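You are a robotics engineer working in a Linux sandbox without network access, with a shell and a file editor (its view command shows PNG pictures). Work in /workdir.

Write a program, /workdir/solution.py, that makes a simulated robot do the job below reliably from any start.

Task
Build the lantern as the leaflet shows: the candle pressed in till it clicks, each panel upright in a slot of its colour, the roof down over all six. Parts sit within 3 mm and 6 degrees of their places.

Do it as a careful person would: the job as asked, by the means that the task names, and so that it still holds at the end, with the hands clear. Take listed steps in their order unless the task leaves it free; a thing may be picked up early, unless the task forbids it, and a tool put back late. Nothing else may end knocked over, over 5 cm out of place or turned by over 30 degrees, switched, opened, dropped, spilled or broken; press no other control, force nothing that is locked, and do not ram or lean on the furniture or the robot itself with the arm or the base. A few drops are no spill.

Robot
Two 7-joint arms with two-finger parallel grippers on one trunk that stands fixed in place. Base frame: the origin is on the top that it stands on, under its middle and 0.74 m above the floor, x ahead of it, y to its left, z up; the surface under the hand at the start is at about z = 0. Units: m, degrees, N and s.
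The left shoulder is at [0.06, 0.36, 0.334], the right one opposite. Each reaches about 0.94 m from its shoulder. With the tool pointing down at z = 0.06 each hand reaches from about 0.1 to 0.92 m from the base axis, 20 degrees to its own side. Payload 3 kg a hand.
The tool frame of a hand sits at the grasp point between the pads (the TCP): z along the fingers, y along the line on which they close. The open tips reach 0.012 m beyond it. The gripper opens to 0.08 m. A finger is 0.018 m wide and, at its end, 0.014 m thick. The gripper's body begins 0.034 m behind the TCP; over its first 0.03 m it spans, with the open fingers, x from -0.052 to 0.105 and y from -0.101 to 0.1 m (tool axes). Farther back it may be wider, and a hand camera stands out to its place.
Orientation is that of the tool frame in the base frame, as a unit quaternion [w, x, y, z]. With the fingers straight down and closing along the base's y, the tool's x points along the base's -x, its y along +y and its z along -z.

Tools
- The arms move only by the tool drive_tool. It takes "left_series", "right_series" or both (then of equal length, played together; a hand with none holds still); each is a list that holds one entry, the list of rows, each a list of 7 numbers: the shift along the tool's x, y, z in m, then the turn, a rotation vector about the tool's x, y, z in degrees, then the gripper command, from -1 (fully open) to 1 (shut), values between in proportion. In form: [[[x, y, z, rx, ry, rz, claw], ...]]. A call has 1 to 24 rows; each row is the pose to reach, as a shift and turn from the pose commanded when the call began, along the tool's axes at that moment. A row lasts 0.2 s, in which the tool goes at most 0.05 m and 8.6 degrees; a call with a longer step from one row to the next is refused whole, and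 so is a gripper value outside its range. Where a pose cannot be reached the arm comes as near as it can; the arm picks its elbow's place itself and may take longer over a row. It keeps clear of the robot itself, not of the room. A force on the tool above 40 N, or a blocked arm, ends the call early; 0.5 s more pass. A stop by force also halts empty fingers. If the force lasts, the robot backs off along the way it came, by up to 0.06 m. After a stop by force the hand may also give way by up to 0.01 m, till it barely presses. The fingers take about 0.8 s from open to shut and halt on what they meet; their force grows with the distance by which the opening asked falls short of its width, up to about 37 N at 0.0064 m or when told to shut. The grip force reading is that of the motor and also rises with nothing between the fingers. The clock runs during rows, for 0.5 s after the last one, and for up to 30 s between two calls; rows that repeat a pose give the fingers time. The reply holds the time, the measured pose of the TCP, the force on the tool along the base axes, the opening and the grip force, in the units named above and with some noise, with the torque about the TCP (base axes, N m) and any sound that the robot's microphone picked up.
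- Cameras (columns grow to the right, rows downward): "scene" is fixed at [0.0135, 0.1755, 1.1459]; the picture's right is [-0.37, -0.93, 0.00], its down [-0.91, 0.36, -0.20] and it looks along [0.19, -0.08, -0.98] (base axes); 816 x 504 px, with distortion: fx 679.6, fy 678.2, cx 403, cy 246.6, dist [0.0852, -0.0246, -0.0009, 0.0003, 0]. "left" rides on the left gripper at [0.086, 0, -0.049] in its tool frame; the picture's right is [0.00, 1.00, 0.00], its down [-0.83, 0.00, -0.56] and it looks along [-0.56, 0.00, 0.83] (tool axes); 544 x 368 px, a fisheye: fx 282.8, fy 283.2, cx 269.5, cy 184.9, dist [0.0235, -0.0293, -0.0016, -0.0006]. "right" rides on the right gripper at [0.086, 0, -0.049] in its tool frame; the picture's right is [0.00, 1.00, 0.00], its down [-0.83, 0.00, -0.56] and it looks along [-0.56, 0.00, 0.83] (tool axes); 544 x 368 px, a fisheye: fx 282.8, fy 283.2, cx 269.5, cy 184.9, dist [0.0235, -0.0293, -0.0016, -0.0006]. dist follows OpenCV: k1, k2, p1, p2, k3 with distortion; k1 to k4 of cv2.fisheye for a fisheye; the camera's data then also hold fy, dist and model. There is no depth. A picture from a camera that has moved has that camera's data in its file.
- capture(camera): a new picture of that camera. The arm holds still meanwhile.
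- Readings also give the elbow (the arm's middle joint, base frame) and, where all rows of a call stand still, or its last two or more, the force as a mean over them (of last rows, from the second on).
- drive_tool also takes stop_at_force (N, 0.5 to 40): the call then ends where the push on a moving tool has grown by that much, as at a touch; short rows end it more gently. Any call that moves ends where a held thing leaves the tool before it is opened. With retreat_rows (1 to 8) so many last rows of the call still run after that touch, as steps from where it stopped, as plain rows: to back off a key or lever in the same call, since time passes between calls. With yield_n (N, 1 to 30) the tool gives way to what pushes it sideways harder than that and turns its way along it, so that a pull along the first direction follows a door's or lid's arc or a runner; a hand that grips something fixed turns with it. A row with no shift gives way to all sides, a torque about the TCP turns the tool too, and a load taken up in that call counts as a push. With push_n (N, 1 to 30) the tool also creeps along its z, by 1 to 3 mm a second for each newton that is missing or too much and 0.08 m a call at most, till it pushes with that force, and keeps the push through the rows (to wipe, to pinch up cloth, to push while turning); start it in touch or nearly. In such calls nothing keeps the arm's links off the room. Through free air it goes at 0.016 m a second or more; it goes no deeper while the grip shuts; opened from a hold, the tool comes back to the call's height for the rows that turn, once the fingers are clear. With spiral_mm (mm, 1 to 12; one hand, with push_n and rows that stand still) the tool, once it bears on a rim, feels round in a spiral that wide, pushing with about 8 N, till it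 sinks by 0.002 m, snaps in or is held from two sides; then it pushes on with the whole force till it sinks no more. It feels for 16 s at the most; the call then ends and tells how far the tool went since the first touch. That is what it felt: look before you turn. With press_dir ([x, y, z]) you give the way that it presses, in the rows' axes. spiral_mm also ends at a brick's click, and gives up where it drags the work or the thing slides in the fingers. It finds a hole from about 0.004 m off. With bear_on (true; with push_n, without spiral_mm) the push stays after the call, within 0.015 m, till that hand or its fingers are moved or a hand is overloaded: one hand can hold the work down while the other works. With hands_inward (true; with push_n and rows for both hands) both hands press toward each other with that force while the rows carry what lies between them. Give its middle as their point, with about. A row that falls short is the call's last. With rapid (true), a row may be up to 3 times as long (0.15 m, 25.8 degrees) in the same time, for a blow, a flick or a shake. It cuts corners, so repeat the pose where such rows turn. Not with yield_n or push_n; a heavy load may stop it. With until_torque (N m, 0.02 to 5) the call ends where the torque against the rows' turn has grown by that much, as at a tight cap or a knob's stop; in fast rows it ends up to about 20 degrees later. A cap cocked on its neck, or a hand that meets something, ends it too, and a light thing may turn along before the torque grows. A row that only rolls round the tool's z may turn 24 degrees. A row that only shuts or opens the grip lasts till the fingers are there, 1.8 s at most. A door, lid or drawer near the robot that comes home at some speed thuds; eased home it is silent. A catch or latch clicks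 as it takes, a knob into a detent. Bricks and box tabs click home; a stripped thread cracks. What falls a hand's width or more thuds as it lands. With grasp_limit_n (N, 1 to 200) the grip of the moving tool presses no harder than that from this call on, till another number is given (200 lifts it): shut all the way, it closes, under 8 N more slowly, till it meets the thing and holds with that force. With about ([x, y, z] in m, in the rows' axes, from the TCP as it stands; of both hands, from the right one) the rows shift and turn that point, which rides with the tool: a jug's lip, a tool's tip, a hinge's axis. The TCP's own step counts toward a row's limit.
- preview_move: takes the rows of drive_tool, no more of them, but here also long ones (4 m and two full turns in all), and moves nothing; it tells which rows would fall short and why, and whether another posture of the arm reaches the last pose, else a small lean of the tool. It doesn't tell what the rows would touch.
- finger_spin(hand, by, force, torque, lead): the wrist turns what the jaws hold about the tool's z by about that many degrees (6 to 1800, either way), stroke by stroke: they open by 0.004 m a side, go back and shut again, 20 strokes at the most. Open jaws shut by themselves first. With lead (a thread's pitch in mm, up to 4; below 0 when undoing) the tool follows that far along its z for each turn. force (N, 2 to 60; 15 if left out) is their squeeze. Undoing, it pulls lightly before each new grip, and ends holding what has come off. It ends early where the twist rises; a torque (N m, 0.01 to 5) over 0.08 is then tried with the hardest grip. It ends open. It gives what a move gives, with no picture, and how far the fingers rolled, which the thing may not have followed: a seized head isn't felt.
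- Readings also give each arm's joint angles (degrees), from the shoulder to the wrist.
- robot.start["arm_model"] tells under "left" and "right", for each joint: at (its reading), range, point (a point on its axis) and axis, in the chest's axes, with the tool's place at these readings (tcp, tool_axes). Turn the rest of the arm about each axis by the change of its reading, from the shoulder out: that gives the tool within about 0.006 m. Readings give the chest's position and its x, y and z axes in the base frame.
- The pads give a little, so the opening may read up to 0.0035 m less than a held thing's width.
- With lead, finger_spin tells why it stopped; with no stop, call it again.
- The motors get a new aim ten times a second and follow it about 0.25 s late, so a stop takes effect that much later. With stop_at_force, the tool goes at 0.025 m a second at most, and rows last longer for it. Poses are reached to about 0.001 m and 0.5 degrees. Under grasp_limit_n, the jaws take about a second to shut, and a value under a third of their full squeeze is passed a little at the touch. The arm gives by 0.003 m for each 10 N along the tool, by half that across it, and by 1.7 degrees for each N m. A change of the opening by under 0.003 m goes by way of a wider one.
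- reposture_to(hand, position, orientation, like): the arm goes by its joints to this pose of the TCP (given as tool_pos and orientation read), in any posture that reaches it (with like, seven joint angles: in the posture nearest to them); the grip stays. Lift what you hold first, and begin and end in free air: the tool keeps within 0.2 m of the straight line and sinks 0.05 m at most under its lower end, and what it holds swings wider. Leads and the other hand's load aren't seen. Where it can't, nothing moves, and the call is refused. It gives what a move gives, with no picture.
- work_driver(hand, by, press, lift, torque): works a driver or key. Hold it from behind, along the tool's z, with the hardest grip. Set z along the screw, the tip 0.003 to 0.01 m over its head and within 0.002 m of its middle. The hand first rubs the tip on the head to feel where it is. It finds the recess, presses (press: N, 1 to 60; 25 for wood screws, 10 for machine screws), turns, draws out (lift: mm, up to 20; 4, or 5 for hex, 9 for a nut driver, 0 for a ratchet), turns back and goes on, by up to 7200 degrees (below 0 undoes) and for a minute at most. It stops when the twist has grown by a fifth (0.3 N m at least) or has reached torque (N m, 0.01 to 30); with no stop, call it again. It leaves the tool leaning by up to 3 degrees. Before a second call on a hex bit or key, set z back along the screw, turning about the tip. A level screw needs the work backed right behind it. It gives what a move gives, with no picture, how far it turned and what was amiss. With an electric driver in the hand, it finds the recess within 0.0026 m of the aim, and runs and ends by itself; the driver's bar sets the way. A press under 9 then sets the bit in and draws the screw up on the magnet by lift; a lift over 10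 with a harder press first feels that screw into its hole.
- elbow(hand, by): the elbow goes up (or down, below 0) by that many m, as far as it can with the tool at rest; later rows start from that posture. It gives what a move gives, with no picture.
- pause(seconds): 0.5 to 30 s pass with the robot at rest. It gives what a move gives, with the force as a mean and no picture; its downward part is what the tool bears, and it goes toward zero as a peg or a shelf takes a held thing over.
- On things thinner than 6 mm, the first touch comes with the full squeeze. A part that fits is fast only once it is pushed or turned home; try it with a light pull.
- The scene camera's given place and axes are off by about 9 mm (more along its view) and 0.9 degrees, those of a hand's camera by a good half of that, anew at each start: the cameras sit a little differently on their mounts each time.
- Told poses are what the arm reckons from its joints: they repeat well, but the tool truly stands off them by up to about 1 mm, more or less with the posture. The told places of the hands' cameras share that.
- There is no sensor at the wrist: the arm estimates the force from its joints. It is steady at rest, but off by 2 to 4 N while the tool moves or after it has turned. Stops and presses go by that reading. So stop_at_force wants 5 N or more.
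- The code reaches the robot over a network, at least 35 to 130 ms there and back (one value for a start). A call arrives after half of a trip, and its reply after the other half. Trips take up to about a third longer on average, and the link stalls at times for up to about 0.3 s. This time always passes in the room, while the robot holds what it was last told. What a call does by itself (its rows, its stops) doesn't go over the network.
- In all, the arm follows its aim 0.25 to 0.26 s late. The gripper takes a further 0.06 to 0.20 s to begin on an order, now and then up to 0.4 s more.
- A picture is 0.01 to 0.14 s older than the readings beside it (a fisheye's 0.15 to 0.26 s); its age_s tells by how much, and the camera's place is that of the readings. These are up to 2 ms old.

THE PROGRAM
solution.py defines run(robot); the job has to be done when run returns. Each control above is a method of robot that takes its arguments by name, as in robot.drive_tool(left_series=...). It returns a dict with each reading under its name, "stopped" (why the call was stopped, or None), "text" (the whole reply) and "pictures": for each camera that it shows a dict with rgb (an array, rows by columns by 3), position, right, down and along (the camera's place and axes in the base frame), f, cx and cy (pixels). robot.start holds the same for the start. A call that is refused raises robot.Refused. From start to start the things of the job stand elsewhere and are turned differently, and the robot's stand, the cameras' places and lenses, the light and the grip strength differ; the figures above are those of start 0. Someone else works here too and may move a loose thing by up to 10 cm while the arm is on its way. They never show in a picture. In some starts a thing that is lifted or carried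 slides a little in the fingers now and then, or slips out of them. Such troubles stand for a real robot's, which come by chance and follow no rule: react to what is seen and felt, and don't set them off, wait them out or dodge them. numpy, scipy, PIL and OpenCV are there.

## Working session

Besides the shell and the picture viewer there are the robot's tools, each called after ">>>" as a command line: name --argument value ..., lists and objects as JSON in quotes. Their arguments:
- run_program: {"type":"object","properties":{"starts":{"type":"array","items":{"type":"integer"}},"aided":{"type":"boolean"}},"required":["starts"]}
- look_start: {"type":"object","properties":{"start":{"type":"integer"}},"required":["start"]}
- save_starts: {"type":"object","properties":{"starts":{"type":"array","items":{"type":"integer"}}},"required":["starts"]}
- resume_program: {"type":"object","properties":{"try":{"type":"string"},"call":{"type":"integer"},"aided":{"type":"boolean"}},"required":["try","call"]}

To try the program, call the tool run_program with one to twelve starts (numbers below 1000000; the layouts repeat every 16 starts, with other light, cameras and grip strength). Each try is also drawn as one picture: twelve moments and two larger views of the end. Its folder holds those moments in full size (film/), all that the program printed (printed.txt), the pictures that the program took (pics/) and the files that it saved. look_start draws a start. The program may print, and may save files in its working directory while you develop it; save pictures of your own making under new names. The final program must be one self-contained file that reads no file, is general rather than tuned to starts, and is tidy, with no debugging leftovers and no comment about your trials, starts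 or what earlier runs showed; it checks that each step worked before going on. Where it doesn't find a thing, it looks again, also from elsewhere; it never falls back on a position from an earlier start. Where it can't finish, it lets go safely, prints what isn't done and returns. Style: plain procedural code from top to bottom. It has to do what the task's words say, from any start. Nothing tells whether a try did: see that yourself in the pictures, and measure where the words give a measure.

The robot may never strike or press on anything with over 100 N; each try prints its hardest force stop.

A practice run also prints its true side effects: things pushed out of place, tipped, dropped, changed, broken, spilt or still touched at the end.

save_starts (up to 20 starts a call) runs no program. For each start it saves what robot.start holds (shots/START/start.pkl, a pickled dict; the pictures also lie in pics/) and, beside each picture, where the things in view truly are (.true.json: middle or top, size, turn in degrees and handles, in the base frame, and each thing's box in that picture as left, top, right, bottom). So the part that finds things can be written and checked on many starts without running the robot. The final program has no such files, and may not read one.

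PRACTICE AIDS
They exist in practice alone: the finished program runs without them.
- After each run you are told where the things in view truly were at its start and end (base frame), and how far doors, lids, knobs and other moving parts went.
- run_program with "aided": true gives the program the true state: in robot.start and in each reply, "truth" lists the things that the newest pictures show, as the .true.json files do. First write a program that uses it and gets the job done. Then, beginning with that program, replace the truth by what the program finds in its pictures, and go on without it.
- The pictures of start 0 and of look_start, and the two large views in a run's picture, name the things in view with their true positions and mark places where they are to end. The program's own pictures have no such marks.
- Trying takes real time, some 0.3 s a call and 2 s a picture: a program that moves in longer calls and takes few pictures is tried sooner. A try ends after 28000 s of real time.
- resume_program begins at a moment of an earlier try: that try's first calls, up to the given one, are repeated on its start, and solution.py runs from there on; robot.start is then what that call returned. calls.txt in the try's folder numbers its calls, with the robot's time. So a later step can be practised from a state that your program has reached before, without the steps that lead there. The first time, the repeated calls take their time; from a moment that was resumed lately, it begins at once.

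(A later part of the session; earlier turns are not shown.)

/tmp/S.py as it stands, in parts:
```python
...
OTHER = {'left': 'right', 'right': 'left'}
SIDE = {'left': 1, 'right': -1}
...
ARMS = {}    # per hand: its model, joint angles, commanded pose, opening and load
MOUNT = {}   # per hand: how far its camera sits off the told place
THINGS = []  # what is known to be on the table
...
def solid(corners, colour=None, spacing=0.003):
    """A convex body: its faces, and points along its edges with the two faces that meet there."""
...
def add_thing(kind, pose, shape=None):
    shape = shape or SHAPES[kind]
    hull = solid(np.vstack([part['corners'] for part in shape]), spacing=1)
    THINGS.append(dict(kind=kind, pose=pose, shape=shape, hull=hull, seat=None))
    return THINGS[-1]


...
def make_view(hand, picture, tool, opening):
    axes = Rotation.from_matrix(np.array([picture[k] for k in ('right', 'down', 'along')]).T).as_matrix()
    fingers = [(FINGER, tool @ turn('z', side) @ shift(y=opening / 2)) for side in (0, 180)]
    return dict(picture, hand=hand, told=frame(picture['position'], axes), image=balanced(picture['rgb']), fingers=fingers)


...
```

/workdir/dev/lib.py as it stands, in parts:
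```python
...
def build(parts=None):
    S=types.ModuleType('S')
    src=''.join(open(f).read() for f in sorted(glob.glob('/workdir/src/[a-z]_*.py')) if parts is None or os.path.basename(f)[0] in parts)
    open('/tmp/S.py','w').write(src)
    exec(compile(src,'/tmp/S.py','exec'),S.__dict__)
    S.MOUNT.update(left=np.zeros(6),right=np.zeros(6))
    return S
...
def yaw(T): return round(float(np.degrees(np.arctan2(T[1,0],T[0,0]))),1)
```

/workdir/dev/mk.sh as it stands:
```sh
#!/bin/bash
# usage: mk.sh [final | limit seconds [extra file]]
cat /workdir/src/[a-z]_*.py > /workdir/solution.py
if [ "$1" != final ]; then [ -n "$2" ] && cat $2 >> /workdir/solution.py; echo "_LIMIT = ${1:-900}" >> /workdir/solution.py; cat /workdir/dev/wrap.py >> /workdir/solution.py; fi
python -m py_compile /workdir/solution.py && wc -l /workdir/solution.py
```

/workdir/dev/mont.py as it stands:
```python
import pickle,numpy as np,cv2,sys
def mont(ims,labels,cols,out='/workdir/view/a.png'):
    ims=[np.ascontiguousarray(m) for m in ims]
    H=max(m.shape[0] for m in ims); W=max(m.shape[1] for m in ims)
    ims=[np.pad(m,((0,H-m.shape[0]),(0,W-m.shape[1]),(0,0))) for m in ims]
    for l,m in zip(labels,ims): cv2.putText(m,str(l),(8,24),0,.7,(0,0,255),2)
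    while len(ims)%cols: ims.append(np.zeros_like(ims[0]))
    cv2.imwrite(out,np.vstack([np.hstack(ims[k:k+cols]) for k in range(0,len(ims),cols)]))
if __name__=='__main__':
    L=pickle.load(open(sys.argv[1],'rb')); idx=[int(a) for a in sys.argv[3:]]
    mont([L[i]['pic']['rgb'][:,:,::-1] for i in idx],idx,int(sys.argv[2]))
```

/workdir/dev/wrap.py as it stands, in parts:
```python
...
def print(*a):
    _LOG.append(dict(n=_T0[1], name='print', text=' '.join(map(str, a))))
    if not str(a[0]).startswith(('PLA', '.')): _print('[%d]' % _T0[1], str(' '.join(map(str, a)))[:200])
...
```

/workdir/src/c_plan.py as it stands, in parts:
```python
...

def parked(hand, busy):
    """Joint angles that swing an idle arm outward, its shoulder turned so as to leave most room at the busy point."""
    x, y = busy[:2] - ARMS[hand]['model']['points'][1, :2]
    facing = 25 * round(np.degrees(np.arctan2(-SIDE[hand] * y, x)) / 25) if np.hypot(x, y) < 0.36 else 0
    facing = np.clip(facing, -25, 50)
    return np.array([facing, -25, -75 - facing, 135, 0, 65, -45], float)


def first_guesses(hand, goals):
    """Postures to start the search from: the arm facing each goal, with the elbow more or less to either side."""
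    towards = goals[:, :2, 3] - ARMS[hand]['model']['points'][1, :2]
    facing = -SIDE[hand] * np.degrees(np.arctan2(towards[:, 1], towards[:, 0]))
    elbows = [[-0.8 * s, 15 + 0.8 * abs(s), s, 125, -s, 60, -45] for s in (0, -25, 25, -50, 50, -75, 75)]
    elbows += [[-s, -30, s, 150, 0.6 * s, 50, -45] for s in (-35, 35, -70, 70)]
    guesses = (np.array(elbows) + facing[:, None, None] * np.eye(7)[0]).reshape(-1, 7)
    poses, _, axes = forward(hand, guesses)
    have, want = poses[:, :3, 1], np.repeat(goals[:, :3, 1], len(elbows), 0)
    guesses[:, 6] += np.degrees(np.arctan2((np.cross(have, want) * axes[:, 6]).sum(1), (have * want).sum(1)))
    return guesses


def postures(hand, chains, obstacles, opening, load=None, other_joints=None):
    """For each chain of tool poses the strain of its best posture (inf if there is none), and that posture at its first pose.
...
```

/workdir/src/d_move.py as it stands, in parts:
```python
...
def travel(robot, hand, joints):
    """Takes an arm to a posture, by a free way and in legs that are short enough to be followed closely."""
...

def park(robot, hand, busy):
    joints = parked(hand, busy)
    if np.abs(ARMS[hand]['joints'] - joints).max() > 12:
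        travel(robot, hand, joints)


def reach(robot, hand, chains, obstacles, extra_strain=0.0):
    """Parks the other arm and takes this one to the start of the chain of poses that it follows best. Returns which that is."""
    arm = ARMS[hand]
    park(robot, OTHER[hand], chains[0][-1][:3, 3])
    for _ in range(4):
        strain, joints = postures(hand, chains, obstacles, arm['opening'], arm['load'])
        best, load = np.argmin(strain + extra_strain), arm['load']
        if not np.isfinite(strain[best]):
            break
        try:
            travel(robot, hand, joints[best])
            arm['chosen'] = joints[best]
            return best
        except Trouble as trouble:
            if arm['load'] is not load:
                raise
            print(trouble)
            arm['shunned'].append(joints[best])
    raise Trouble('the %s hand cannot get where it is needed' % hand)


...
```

```bash
cd /workdir/src && python - <<'EOF'
s=open('c_plan.py').read()
a=s.index('def parked('); b=s.index('def first_guesses(')
s=s[:a]+'''def parked(hand, busy):
    """Joint angles that swing an idle arm outward, its shoulder turned so as to leave most room at the busy point."""
    swung = lambda facing: np.array([facing, -25, -75 - facing, 135, 0, 65, -45], float)
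    joints, (x, y) = ARMS[hand]['joints'], busy[:2] - ARMS[hand]['model']['points'][1, :2]
    if np.hypot(x, y) < 0.34:
        return swung(np.clip(25 * round(np.degrees(np.arctan2(-SIDE[hand] * y, x)) / 25), -25, 50))
    return joints if np.abs(joints - swung(joints[0])).max() < 10 else swung(0)


'''+s[b:]
open('c_plan.py','w').write(s)
s=open('d_move.py').read()
a=s.index('def park('); b=s.index('    for _ in range(4):\n        strain')
s=s[:a]+'''def reach(robot, hand, chains, obstacles, extra_strain=0.0):
    """Parks the other arm and takes this one to the start of the chain of poses that it follows best. Returns which that is."""
    arm, idle = ARMS[hand], ARMS[OTHER[hand]]
    aside = parked(OTHER[hand], chains[0][-1][:3, 3])
    if np.abs(idle['joints'] - aside).max() > 10:
        try:
            travel(robot, OTHER[hand], aside)
        except Trouble as trouble:
            print(trouble)
'''+s[b:]
s=s.replace("postures(hand, chains, obstacles, arm['opening'], arm['load'])","postures(hand, chains, obstacles, arm['opening'], arm['load'], idle['joints'])")
s=s.replace("            arm['chosen'] = joints[best]\n","")
open('d_move.py','w').write(s)
EOF
cd ../dev; export OMP_NUM_THREADS=1 OPENBLAS_NUM_THREADS=1; (timeout 500 python mock.py 1 5 > /tmp/o1 2>&1 & timeout 500 python mock.py 10 4 > /tmp/o2 2>&1; wait); cat /tmp/o1 /tmp/o2; ./mk.sh 800
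```

```text
1 built 8 calls 188 pics 44 clock 302 cpu 20 r2.0 r1.6 r0.6 l2.4 l0.5 l1.5 r1.0 l1.2 []
5 built 8 calls 183 pics 44 clock 294 cpu 20 l2.2 l0.5 l0.8 l0.5 r2.4 l3.1 r2.8 r1.9 []
10 built 8 calls 191 pics 44 clock 313 cpu 21 r1.4 l1.1 r1.5 r0.7 r2.8 r1.6 l3.6 l3.0 ['there is no free way for the right arm']
4 built 8 calls 187 pics 44 clock 299 cpu 21 r1.1 r1.5 r7.6 r2.3 r0.6 r0.4 r0.4 l1.6 []
1021 /workdir/solution.py
```

>>> run_program --starts '[2,3]' --aided true

```text
start 2: the program ran to its end; ended at 343 s after 228 calls; force stops 0; side effects: lantern roof is still touched; picture: runs/007_start2/film.png
truly, at the start (base frame, m): lantern base middle [0.247, -0.003, 0.012], turned -104.0 degrees; pink panel middle [0.277, 0.166, 0.064], turned -93.0 degrees; orange panel middle [0.286, 0.338, 0.064], turned -93.0 degrees; green panel middle [0.388, 0.345, 0.064], turned -90.0 degrees; pink panel middle [0.388, 0.259, 0.064], turned -90.0 degrees; orange panel middle [0.389, 0.173, 0.064], turned -90.0 degrees; green panel middle [0.282, 0.252, 0.064], turned -93.0 degrees; lantern roof middle [0.179, -0.23, 0.034], turned -178.0 degrees; battery candle middle [0.395, 0.01, 0.02], turned -23.0 degrees; leaflet middle [0.555, 0.096, 0.133], turned -87.0 degrees; candle carton middle [0.64, 0.485, 0.035], turned -84.0 degrees; panel holder middle [0.388, 0.259, 0.012], turned -90.0 degrees; panel holder middle [0.282, 0.252, 0.012], turned -93.0 degrees
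truly, at the end (base frame, m): lantern base middle [0.247, -0.003, 0.012], turned -104.0 degrees; pink panel middle [0.298, -0.016, 0.064], turned -104.0 degrees; orange panel middle [0.284, 0.035, 0.064], turned -44.0 degrees; green panel middle [0.233, 0.048, 0.064], turned -164.0 degrees; pink panel middle [0.196, 0.01, 0.064], turned -104.0 degrees; orange panel middle [0.211, -0.041, 0.064], turned 136.0 degrees; green panel middle [0.262, -0.053, 0.064], turned -164.0 degrees; lantern roof middle [0.437, 0.015, 0.33], turned -165.0 degrees; battery candle middle [0.247, -0.003, 0.026], turned -38.0 degrees; leaflet middle [0.555, 0.096, 0.133], turned -87.0 degrees; saffron box middle [0.2, -0.945, 0.01], turned -82.0 degrees; panel holder middle [0.389, 0.259, 0.012], turned -89.0 degrees; cardamom box middle [0.32, -0.965, 0.01], turned -96.0 degrees; panel holder middle [0.281, 0.252, 0.012], turned -93.0 degrees
[226] the roof is not to be made out in the fingers
calls 228 wall 227 began 08:07:54 built 7

start 3: the program ran to its end; ended at 245 s after 160 calls; force stops 0; side effects: lantern pink0 is still touched; picture: runs/007_start3/film.png
truly, at the start (base frame, m): lantern base middle [0.343, -0.218, 0.012], turned -19.0 degrees; pink panel middle [0.205, -0.001, 0.064], turned -95.0 degrees; orange panel middle [0.22, 0.171, 0.064], turned -95.0 degrees; green panel middle [0.428, 0.209, 0.064], turned -116.0 degrees; pink panel middle [0.39, 0.132, 0.064], turned -116.0 degrees; orange panel middle [0.352, 0.054, 0.064], turned -116.0 degrees; green panel middle [0.213, 0.085, 0.064], turned -95.0 degrees; lantern roof middle [0.256, -0.431, 0.034], turned 99.0 degrees; battery candle middle [0.442, -0.395, 0.02], turned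 -163.0 degrees; candle carton middle [0.64, 0.335, 0.035], turned -84.0 degrees; leaflet middle [0.596, -0.15, 0.133], turned -86.0 degrees; panel holder middle [0.39, 0.132, 0.012], turned -116.0 degrees; lantern kit carton middle [0.63, -0.595, 0.075], turned -94.0 degrees
truly, at the end (base frame, m): lantern base middle [0.344, -0.219, 0.012], turned -18.0 degrees; pink panel middle [0.361, -0.168, 0.3], turned -15.0 degrees; orange panel middle [0.221, 0.171, 0.064], turned -95.0 degrees; green panel middle [0.427, 0.209, 0.064], turned -116.0 degrees; pink panel middle [0.448, -0.046, 0.002], turned -158.0 degrees; orange panel middle [0.309, -0.18, 0.064], turned -138.0 degrees; green panel middle [0.213, 0.085, 0.064], turned -95.0 degrees; lantern roof middle [0.256, -0.431, 0.034], turned 99.0 degrees; battery candle middle [0.344, -0.219, 0.026], turned -150.0 degrees; leaflet middle [0.596, -0.15, 0.133], turned -86.0 degrees
[99] the pink panel slipped out of the fingers
[158] the pink panel does not go into its place
calls 160 wall 162 began 08:07:55 built 2
```

```bash
cd /workdir/dev && cat > lg.py <<'EOF'
from lib import *
def load(run):
    d=glob.glob(f'/workdir/runs/{run}/log.pkl')[0]; return pickle.load(open(d,'rb'))['log']
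def vw(S,e):
    pic=dict(e['pic'],rgb=cv2.imdecode(e['jpg'],1)); h=e['args']['camera']; a=e['arms'][h]
    S.MOUNT.update(e['mount']); v=S.make_view(h,pic,a['pose'],a['opening']); v['tool']=a['pose']; v['arm']=a; v['e']=e
    return v
def cap(L,n): return [e for e in L if e['n']==n and e['name']=='capture'][0]
def restore(S,e):
    S.THINGS.clear(); S.MOUNT.update(e['mount'])
    for t in e['things']:
        x=S.add_thing(t['kind'],t['pose'],None if t['kind'] in S.SHAPES else [S.solid(t['corners'],spacing=9)]); x['seat']=t['seat']
def show(L,a=0,b=9999,moves=True):
    for e in L:
        if not a<=e['n']<=b: continue
        if e['name']=='print': print(e['n'],'   >>',e['text'])
        elif e['name']=='fit':
            d=np.linalg.inv(e['before'])@e['pose']; from scipy.spatial.transform import Rotation as R
            print(e['n'],'   fit',e['kind'],(e['pose'][:3,3]*1e3).round(1),yaw(e['pose']),'d',(d[:3,3]*1e3).round(1),R.from_matrix(d[:3,:3]).as_rotvec(degrees=True).round(1),e['shares'].round(2))
        elif 'refused' in e: print(e['n'],e['name'],'REFUSED',e['refused'])
        elif e['name']=='capture':
            if moves: print(e['n'],'capture',e['args']['camera'])
        elif moves or e['odd'] or e['reply']['stopped']:
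            r=e['reply']; h=e['args'].get('hand') or ('left' if 'left_series' in e['args'] else 'right')
            print(e['n'],e['name'][:5],h[0],r[h+'_tool_pos'],'F',r[h+'_ft_force'],'op',r[h+'_opening'],'t',r['clock'],r['stopped'] or '',' | '.join(e['odd'])[:220])
if __name__=='__main__':
    L=load(sys.argv[1]); a=sys.argv[2:]
    if a and a[0]=='pics':
        S=build('ab'); ns=list(map(int,a[2:])); mont([cv2.imdecode(cap(L,n)['jpg'],1)[:,:,::-1] for n in ns],ns,int(a[1]))
    elif a: show(L,int(a[0]),int(a[1]))
    else: show(L,moves=False)
EOF
python lg.py 007_start2; python lg.py 007_start3 85 101; python lg.py 007_start3 125 160
```

```text
28    fit ['base'] [247.8  -3.4  -0. ] 75.7 d [-2.6 -4.5 -0. ] [ 0.  -0.  -2.3] [0.58 0.59 0.71 0.51 0.65 0.68]
39    fit ['base'] [248.1  -2.3  -0. ] 76.0 d [ 1.2  0.  -0. ] [-0.   0.   0.2] [0.65 0.63 0.52 0.66 0.54 0.74]
39    fit ['base'] [248.   -2.7  -0. ] 76.1 d [-0.4 -0.  -0. ] [0.  0.  0.1] [0.67 0.57 0.71 0.53 0.66 0.62]
39    fit ['roof'] [ 180.1 -229.4    0. ] 1.8 d [ 4.1 -1.4  0. ] [-0.   0.   1.8] [0.33 0.65 0.84 0.85 0.72 0.61]
39    fit ['holder'] [388.5 259.3  -0. ] 90.7 d [-0.7 -2.5 -0. ] [ 0.  -0.   0.7] [0.66 0.56 0.37 0.58 0.61 0.42]
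39    fit ['holder'] [281.9 251.8  -0. ] 87.1 d [-4.1 -2.1 -0. ] [ 0.  -0.   0.1] [0.59 0.58 0.51 0.55 0.43 0.45]
39    fit ['candle'] [395.8  10.2   0. ] -5.2 d [ 3.8 -1.8  0. ] [-0.  -0.  -5.2] [0.79 0.82 0.84 0.58 0.76 0.87]
39    fit ['green'] [281.7 252.7   6. ] 87.6 d [-1.3 -3.7 -0. ] [ 0.2 -0.  -2.4] [0.29 0.33 0.66 0.   0.28 0.49]
39    fit ['green'] [386.6 345.    5.9] 90.1 d [-1.  -2.6 -0.1] [0.9 0.  0.1] [0.55 0.33 0.69 0.   0.22 0.53]
39    fit ['pink'] [278.2 166.7   6.1] 87.6 d [-1.3 -4.2  0.1] [-0.2 -0.  -2.4] [0.41 0.53 0.8  0.   0.55 0.62]
39    fit ['pink'] [388.9 259.4   6.1] 90.5 d [-2.6 -2.9  0.1] [-0.3 -0.   0.5] [0.51 0.47 0.78 0.   0.29 0.69]
39    fit ['orange'] [389.3 173.5   6. ] 90.8 d [-2.5 -3.3 -0. ] [0.  0.  0.8] [0.56 0.76 0.99 0.53 0.7  0.84]
39    fit ['orange'] [287.1 338.3   6. ] 87.1 d [ 0.3 -5.1  0. ] [-0.5  0.  -2.9] [0.76 0.55 0.53 0.   0.54 0.4 ]
39    >> PLAN candle [0.396 0.01 ] left 0.5
43    fit ['candle'] [397.   10.1   0. ] -8.5 d [ 1.3 -0.   0. ] [-0.  -0.  -3.3] [0.97]
52    fit ['candle'] [246.8  -1.1  52.2] -23.9 d [-1.7  1.   1.6] [0.2 0.3 0. ] [0.66]
52    fit ['base'] [248.3  -2.5  -0. ] 75.8 d [ 0.2 -0.3  0. ] [-0.   0.  -0.3] [0.74]
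55 drive l [0.2491, -0.0036, 0.0269] F [0.5, 0.2, 1.9] op 0.0367 t 94.6 stopped in row 6 (left hand): the force on the tool changed by as much as was asked; the commanded pose now lies on the row's line, as far along as the tool got heard: snap | stopped in row 6 (left hand): the force on the tool changed by as much as was asked; the commanded pose now lies on the row's line, as far along as the tool got
59    fit ['base'] [248.5  -2.2  -0. ] 75.8 d [ 0.4 -0.1 -0. ] [ 0. -0. -0.] [0.82]
59    fit ['candle'] [248.3  -2.1   7.6] -24.2 d [-0.3  0.   1.6] [ 0.1 -0.1 -0. ] [0.89]
59    >> PLACED candle [-0.0003  0.      0.0016] 0.2 [0.89]
60    >> PLAN orange [0.287 0.338] right 1.2
67    fit ['orange'] [286.3 338.    6. ] 86.9 d [-0.3  0.8 -0. ] [ 0.3  0.  -0.2] [0.74]
77    fit ['orange'] [305.   54.4  53.2] 135.6 d [-1.4 -0.   2.1] [-0.1 -1.1 -0. ] [0.88]
77    fit ['base'] [247.9  -3.1  -0. ] 75.9 d [-1.   0.3 -0. ] [-0.  -0.   0.1] [0.51]
80 drive r [0.2825, 0.0367, 0.1137] F [0.4, 0.5, 1.3] op 0.0035 t 131.0 stopped in row 8 (right hand): the force on the tool changed by as much as was asked; the commanded pose now lies on the row's line, as far along as the tool got stopped in row 8 (right hand): the force on the tool changed by as much as was asked; the commanded pose now lies on the row's line, as far along as the tool got
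84    fit ['base'] [247.9  -3.3  -0. ] 76.0 d [-0.2 -0.  -0. ] [-0.   0.   0.1] [0.54]
84    fit ['orange'] [281.3  35.8   5.3] 135.3 d [ 3.1  0.9 -0.7] [ 0.3 -0.8 -0.7] [0.73]
84    >> PLACED orange [ 0.0031  0.0009 -0.0007] 1.1 [0.73]
85    >> PLAN pink [0.278 0.167] right 0.4
90    fit ['pink'] [277.6 166.3   6.1] 87.1 d [-0.5  0.6  0. ] [ 0.1 -0.  -0.5] [0.68]
99    fit ['pink'] [325.8 -23.8  53.6] 75.9 d [-0.4 -0.6  2.2] [-0. -2.  0.] [0.87]
99    fit ['base'] [247.8  -3.4  -0. ] 75.9 d [-0.1  0.1 -0. ] [-0.   0.  -0.1] [0.6]
102 drive r [0.2992, -0.0123, 0.1135] F [-1.3, 1.3, 1.6] op 0.0035 t 160.3 stopped in row 9 (right hand): the force on the tool changed by as much as was asked; the commanded pose now lies on the row's line, as far along as the tool got stopped in row 9 (right hand): the force on the tool changed by as much as was asked; the commanded pose now lies on the row's line, as far along as the tool got
106    fit ['base'] [247.6  -3.5  -0. ] 75.9 d [-0.1  0.2  0. ] [ 0.  0. -0.] [0.61]
106    fit ['pink'] [298.4 -16.    7.1] 76.0 d [ 0.2 -0.1  1.1] [-0.2 -0.3  0.1] [0.64]
106    >> PLACED pink [ 0.0002 -0.0001  0.0011] 0.3 [0.64]
107    >> PLAN green [0.282 0.253] right 1.2
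112    fit ['green'] [281.9 251.9   6. ] 87.0 d [-0.8 -0.2 -0. ] [-0.4 -0.  -0.6] [0.67]
122    fit ['green'] [269.2 -80.8  53.3] 15.8 d [-0.8 -0.4  2.1] [-0.1 -1.9 -0.1] [0.92]
122    fit ['base'] [247.2  -3.5  -0. ] 76.2 d [-0.1  0.4  0. ] [0.  0.  0.3] [0.58]
125 drive r [0.2658, -0.052, 0.114] F [1.2, 0.4, 1.4] op 0.0035 t 191.5 stopped in row 9 (right hand): the force on the tool changed by as much as was asked; the commanded pose now lies on the row's line, as far along as the tool got stopped in row 9 (right hand): the force on the tool changed by as much as was asked; the commanded pose now lies on the row's line, as far along as the tool got
129    fit ['base'] [247.3  -3.3  -0. ] 76.2 d [ 0.2 -0.1 -0. ] [ 0.  0. -0.] [0.65]
129    fit ['green'] [264.6 -51.8   5.7] 15.7 d [ 3.1  0.9 -0.3] [ 0.3 -1.1 -0.4] [0.72]
129    >> PLACED green [ 0.0031  0.0009 -0.0003] 1.2 [0.72]
130    >> PLAN orange [0.389 0.173] left 0.7
137    fit ['orange'] [389. 172.   6.] 90.6 d [-1.5  0.4  0. ] [ 0.1  0.  -0.2] [0.72]
146    fit ['orange'] [192.7 -61.5  51.4] -43.4 d [0.8 0.7 0.7] [0.2 1.2 0.2] [0.72]
146    fit ['base'] [248.1  -1.6  -0. ] 76.2 d [ 1.9 -0.4  0. ] [-0.  0.  0.] [0.72]
149 drive l [0.2094, -0.038, 0.1135] F [1.4, -0.4, 2.0] op 0.0035 t 225.7 stopped in row 9 (left hand): the force on the tool changed by as much as was asked; the commanded pose now lies on the row's line, as far along as the tool got stopped in row 9 (left hand): the force on the tool changed by as much as was asked; the commanded pose now lies on the row's line, as far along as the tool got
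153    fit ['base'] [247.9  -1.7  -0. ] 76.2 d [-0.2  0.1 -0. ] [-0.  0.  0.] [0.66]
153    fit ['orange'] [210.3 -36.2   5.8] -43.3 d [-3.3  1.3 -0.2] [0.8 1.2 0.5] [0.61]
153    >> PLACED orange [-0.0033  0.0013 -0.0002] 1.5 [0.61]
154    >> PLAN pink [0.389 0.259] right 1.2
161    fit ['pink'] [389.1 259.3   6.1] 91.1 d [-0.  -0.2  0. ] [ 0.2 -0.   0.5] [0.78]
171    fit ['pink'] [170.2  16.3  51.6] 76.2 d [-0.7 -0.5  0.8] [-0.1 -1.9  0. ] [0.89]
171    fit ['base'] [247.6  -3.3  -0. ] 76.2 d [-1.6 -0.1 -0. ] [-0.  0. -0.] [0.73]
174 drive r [0.1978, 0.0135, 0.1137] F [0.5, -1.2, 0.6] op 0.0035 t 261.6 stopped in row 8 (right hand): the force on the tool changed by as much as was asked; the commanded pose now lies on the row's line, as far along as the tool got stopped in row 8 (right hand): the force on the tool changed by as much as was asked; the commanded pose now lies on the row's line, as far along as the tool got
178    fit ['base'] [247.9  -3.2  -0. ] 76.1 d [ 0.2 -0.2  0. ] [ 0.   0.  -0.1] [0.69]
178    fit ['pink'] [197.7  10.5   6.8] 76.7 d [ 1.2 -0.2  0.8] [-0.4 -0.4  0.6] [0.74]
178    >> PLACED pink [ 0.0012 -0.0002  0.0008] 0.8 [0.74]
179    >> PLAN green [0.387 0.345] right 0.5
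184    fit ['green'] [388.1 344.5   5.9] 90.8 d [-0.6 -1.5  0. ] [-1.   0.   0.7] [0.74]
194    fit ['green'] [225.5  73.7  53.6] 16.1 d [ 0.3 -0.2  2.6] [ 0.  -2.1 -0.1] [0.94]
194    fit ['base'] [247.1  -3.6  -0. ] 75.6 d [-0.6  0.6 -0. ] [-0.   0.  -0.5] [0.64]
197 drive r [0.2364, 0.0488, 0.114] F [-0.4, -1.4, 1.1] op 0.0035 t 291.4 stopped in row 9 (right hand): the force on the tool changed by as much as was asked; the commanded pose now lies on the row's line, as far along as the tool got stopped in row 9 (right hand): the force on the tool changed by as much as was asked; the commanded pose now lies on the row's line, as far along as the tool got
201    fit ['base'] [247.1  -2.9  -0. ] 75.8 d [0.7 0.2 0. ] [0.  0.  0.1] [0.69]
201    fit ['green'] [232.8  47.4   6.6] 16.0 d [-0.1  0.1  0.6] [-0.1  0.3  0.3] [0.69]
201    >> PLACED green [-0.0001  0.0001  0.0006] 0.4 [0.69]
202    >> PLAN roof [ 0.18  -0.229] left 1.1
211    fit ['roof'] [ 179.9 -229.5    0. ] 2.0 d [-0.2 -0.1  0. ] [-0.  -0.   0.2] [0.64]
220    fit ['roof'] [435.6  16.2 156.7] 15.8 d [0.1 0.3 0.6] [ 0.4 -0.2  0.1] [0.34]
220    fit ['base'] [248.4  -1.8  -0. ] 75.0 d [ 1.4 -1.  -0. ] [ 0.  -0.  -0.8] [0.57]
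223 drive l [0.2485, -0.0018, 0.1667] F [-0.8, -0.4, 0.7] op 0.0211 t 335.9 stopped in row 5 (left hand): the force on the tool changed by as much as was asked; the commanded pose now lies on the row's line, as far along as the tool got stopped in row 5 (left hand): the force on the tool changed by as much as was asked; the commanded pose now lies on the row's line, as far along as the tool got
226    fit ['roof'] [437.8  15.2 156.9] 15.0 d [-0.3  0.6  0.5] [ 0.5 -0.1 -0.1] [0.3]
226    >> the roof is not to be made out in the fingers
85 drive l [0.3083, -0.1799, 0.1437] F [0.9, 1.2, -0.6] op 0.0156 t 140.7  
86 drive l [0.2894, -0.1586, 0.1586] F [0.3, 1.4, -0.7] op 0.0156 t 141.9  
87 capture left
87    fit ['base'] [ 343.  -219.2   -0. ] 161.7 d [-0.5  0.   0. ] [0.  0.  0.5] [0.87]
87    fit ['orange'] [ 308.5 -180.2    6.8] 41.6 d [ 0.2 -0.1  0.8] [-0.   0.1 -0. ] [0.58]
87    >> PLACED orange [ 0.0002 -0.0001  0.0008] 0.1 [0.58]
88 drive l [0.2894, -0.1585, 0.1698] F [2.1, 0.8, -1.3] op 0.0156 t 142.8  
88    >> PLAN pink [0.39  0.131] left 0.4
89 drive l [0.2894, -0.1585, 0.1695] F [2.2, 0.6, -1.0] op 0.0237 t 146.1  
90 repos l [0.4142, 0.1191, 0.2525] F [0.8, 0.8, -0.4] op 0.0237 t 148.1  
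91 drive l [0.4143, 0.1189, 0.1582] F [1.3, 1.2, 0.2] op 0.0237 t 149.7  
92 capture left
92    fit ['pink'] [389.8 130.4   6.1] 64.0 d [-0.8 -0.2  0. ] [ 0.2 -0.   0.4] [0.74]
93 drive l [0.3894, 0.1302, 0.1431] F [2.2, 0.4, -0.8] op 0.0237 t 150.8  
94 drive l [0.3897, 0.1301, 0.1135] F [-1.3, 0.4, 0.1] op 0.0237 t 153.0  
95 capture left
96 drive l [0.3896, 0.1301, 0.1135] F [-1.2, 0.2, 0.2] op 0.0036 t 154.2  
97 drive l [0.3896, 0.1304, 0.1434] F [-1.0, 1.4, -1.0] op 0.0036 t 155.6  
98 drive l [0.4147, 0.1185, 0.2521] F [-2.1, -0.4, -0.5] op 0.0036 t 157.2  
99 repos l [0.3704, -0.1372, 0.2525] F [-2.3, 0.9, -0.8] op 0.0 t 159.5 stopped (left hand): the held thing left the tool; the commanded pose is now the measured one heard: thud | stopped (left hand): the held thing left the tool; the commanded pose is now the measured one
99    >> the pink panel slipped out of the fingers
100 drive l [0.3714, -0.1365, 0.3499] F [-1.7, 0.5, 0.2] op 0.0 t 160.8  
101 drive r [0.2227, -0.7439, 0.3499] F [1.3, -3.3, -2.5] op 0.0498 t 162.4  
125 repos l [0.2328, -0.0043, 0.2523] F [-0.9, 1.1, -0.3] op 0.0241 t 204.8  
126 drive l [0.2332, -0.0042, 0.1578] F [-0.4, 1.1, -0.5] op 0.0241 t 206.3  
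127 capture left
127    fit ['pink'] [205.6  -1.8   6. ] 85.0 d [-0.7  1.2  0. ] [ 0.8 -0.   0.4] [0.74]
128 drive l [0.2061, -0.0022, 0.1428] F [0.2, -0.6, -0.1] op 0.0241 t 207.4  
129 drive l [0.2059, -0.0024, 0.1128] F [-1.1, 1.8, 1.0] op 0.0241 t 209.6  
130 capture left
131 drive l [0.2059, -0.0023, 0.1128] F [-1.3, 1.8, 0.9] op 0.0036 t 210.8  
132 drive l [0.206, -0.0018, 0.1431] F [-2.0, 0.7, -0.8] op 0.0036 t 212.2  
133 drive l [0.2336, -0.0044, 0.2523] F [-1.1, 0.4, -1.3] op 0.0036 t 213.8  
134 repos l [0.368, -0.1437, 0.2518] F [-1.6, 1.2, -0.5] op 0.0036 t 216.4  
135 drive l [0.3678, -0.143, 0.1577] F [-1.4, 2.5, -2.1] op 0.0036 t 218.1  
136 capture left
136    fit ['pink'] [ 367.5 -144.2   50.8] 160.3 d [0.1 1.2 0.1] [ 0.3  0.1 -1.2] [0.76]
136    fit ['base'] [ 343.3 -219.2    0. ] 161.6 d [-0.9 -0.3 -0. ] [ 0.  -0.  -0.1] [0.75]
137 drive l [0.3604, -0.1697, 0.1431] F [-0.7, 1.9, -0.5] op 0.0036 t 219.2  
138 drive l [0.3605, -0.1688, 0.1341] F [-0.3, 2.7, -0.1] op 0.0036 t 220.4  
139 drive l [0.3611, -0.1702, 0.128] F [-0.2, 0.1, -0.6] op 0.0036 t 221.9 stopped in row 5 (left hand): the force on the tool changed by as much as was asked; the commanded pose now lies on the row's line, as far along as the tool got stopped in row 5 (left hand): the force on the tool changed by as much as was asked; the commanded pose now lies on the row's line, as far along as the tool got
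140 drive l [0.3596, -0.1684, 0.1423] F [-0.9, -1.5, -0.7] op 0.0036 t 222.9  
141 drive l [0.3676, -0.1414, 0.1574] F [-0.8, -0.9, -1.3] op 0.0036 t 224.1  
142 capture left
142    fit ['pink'] [ 366.9 -141.9   50.6] 161.0 d [0.3 0.1 0.1] [ 0.   0.2 -0.6] [0.82]
142    fit ['base'] [ 344.1 -219.4    0. ] 162.4 d [-0.8 -0.1  0. ] [0.  0.  0.8] [0.75]
143 drive l [0.3608, -0.1692, 0.1426] F [-0.1, 0.1, -0.9] op 0.0036 t 225.3  
144 drive l [0.3602, -0.1689, 0.1335] F [-0.8, 0.5, -0.3] op 0.0036 t 226.5  
145 drive l [0.3604, -0.1693, 0.1299] F [0.2, -1.1, -0.1] op 0.0036 t 227.7 stopped in row 3 (left hand): the force on the tool changed by as much as was asked; the commanded pose now lies on the row's line, as far along as the tool got stopped in row 3 (left hand): the force on the tool changed by as much as was asked; the commanded pose now lies on the row's line, as far along as the tool got
146 drive l [0.3613, -0.1689, 0.1424] F [1.7, -1.8, -1.9] op 0.0036 t 228.7  
147 drive l [0.3684, -0.1414, 0.1572] F [0.7, -1.1, -0.9] op 0.0036 t 229.9  
148 capture left
148    fit ['pink'] [ 367.5 -142.6   50.5] 162.4 d [-0.3  0.   0.1] [-0.1  0.7 -0.1] [0.85]
148    fit ['base'] [ 344.1 -219.4   -0. ] 162.4 d [-0. -0. -0.] [-0. -0.  0.] [0.7]
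149 drive l [0.3621, -0.1688, 0.1426] F [0.1, -1.0, -0.3] op 0.0036 t 231.2  
150 drive l [0.3624, -0.1687, 0.1336] F [0.1, -0.6, 1.0] op 0.0036 t 232.6  
151 drive l [0.3625, -0.1684, 0.1304] F [0.2, -0.7, -0.6] op 0.0036 t 234.0 stopped in row 4 (left hand): the force on the tool changed by as much as was asked; the commanded pose now lies on the row's line, as far along as the tool got stopped in row 4 (left hand): the force on the tool changed by as much as was asked; the commanded pose now lies on the row's line, as far along as the tool got
152 drive l [0.362, -0.169, 0.1423] F [0.5, -0.8, -3.0] op 0.0036 t 235.0  
153 drive l [0.3694, -0.1421, 0.1571] F [-1.0, -0.5, -2.6] op 0.0036 t 236.2  
154 capture left
154    fit ['pink'] [ 367.2 -142.    51. ] 162.1 d [ 0.4 -0.1  0.6] [ 0.   0.  -0.2] [0.78]
154    fit ['base'] [ 344.2 -219.6   -0. ] 162.3 d [-0.1  0.2 -0. ] [-0.  -0.  -0.1] [0.77]
155 drive l [0.3625, -0.1701, 0.1413] F [0.2, -0.1, -0.8] op 0.0036 t 237.3  
156 drive l [0.3626, -0.1699, 0.1332] F [0.1, -1.0, -1.7] op 0.0036 t 238.4  
157 drive l [0.3626, -0.1699, 0.1302] F [0.1, 0.6, 1.2] op 0.0036 t 239.6 stopped in row 3 (left hand): the force on the tool changed by as much as was asked; the commanded pose now lies on the row's line, as far along as the tool got stopped in row 3 (left hand): the force on the tool changed by as much as was asked; the commanded pose now lies on the row's line, as far along as the tool got
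158 drive l [0.3623, -0.1697, 0.142] F [0.0, 0.1, 0.3] op 0.0036 t 240.6  
158    >> the pink panel does not go into its place
159 drive l [0.3628, -0.1695, 0.3499] F [-0.9, 0.8, -0.2] op 0.0036 t 242.6  
160 drive r [0.2117, -0.7696, 0.3503] F [2.8, -3.5, -3.0] op 0.0798 t 244.5  
```

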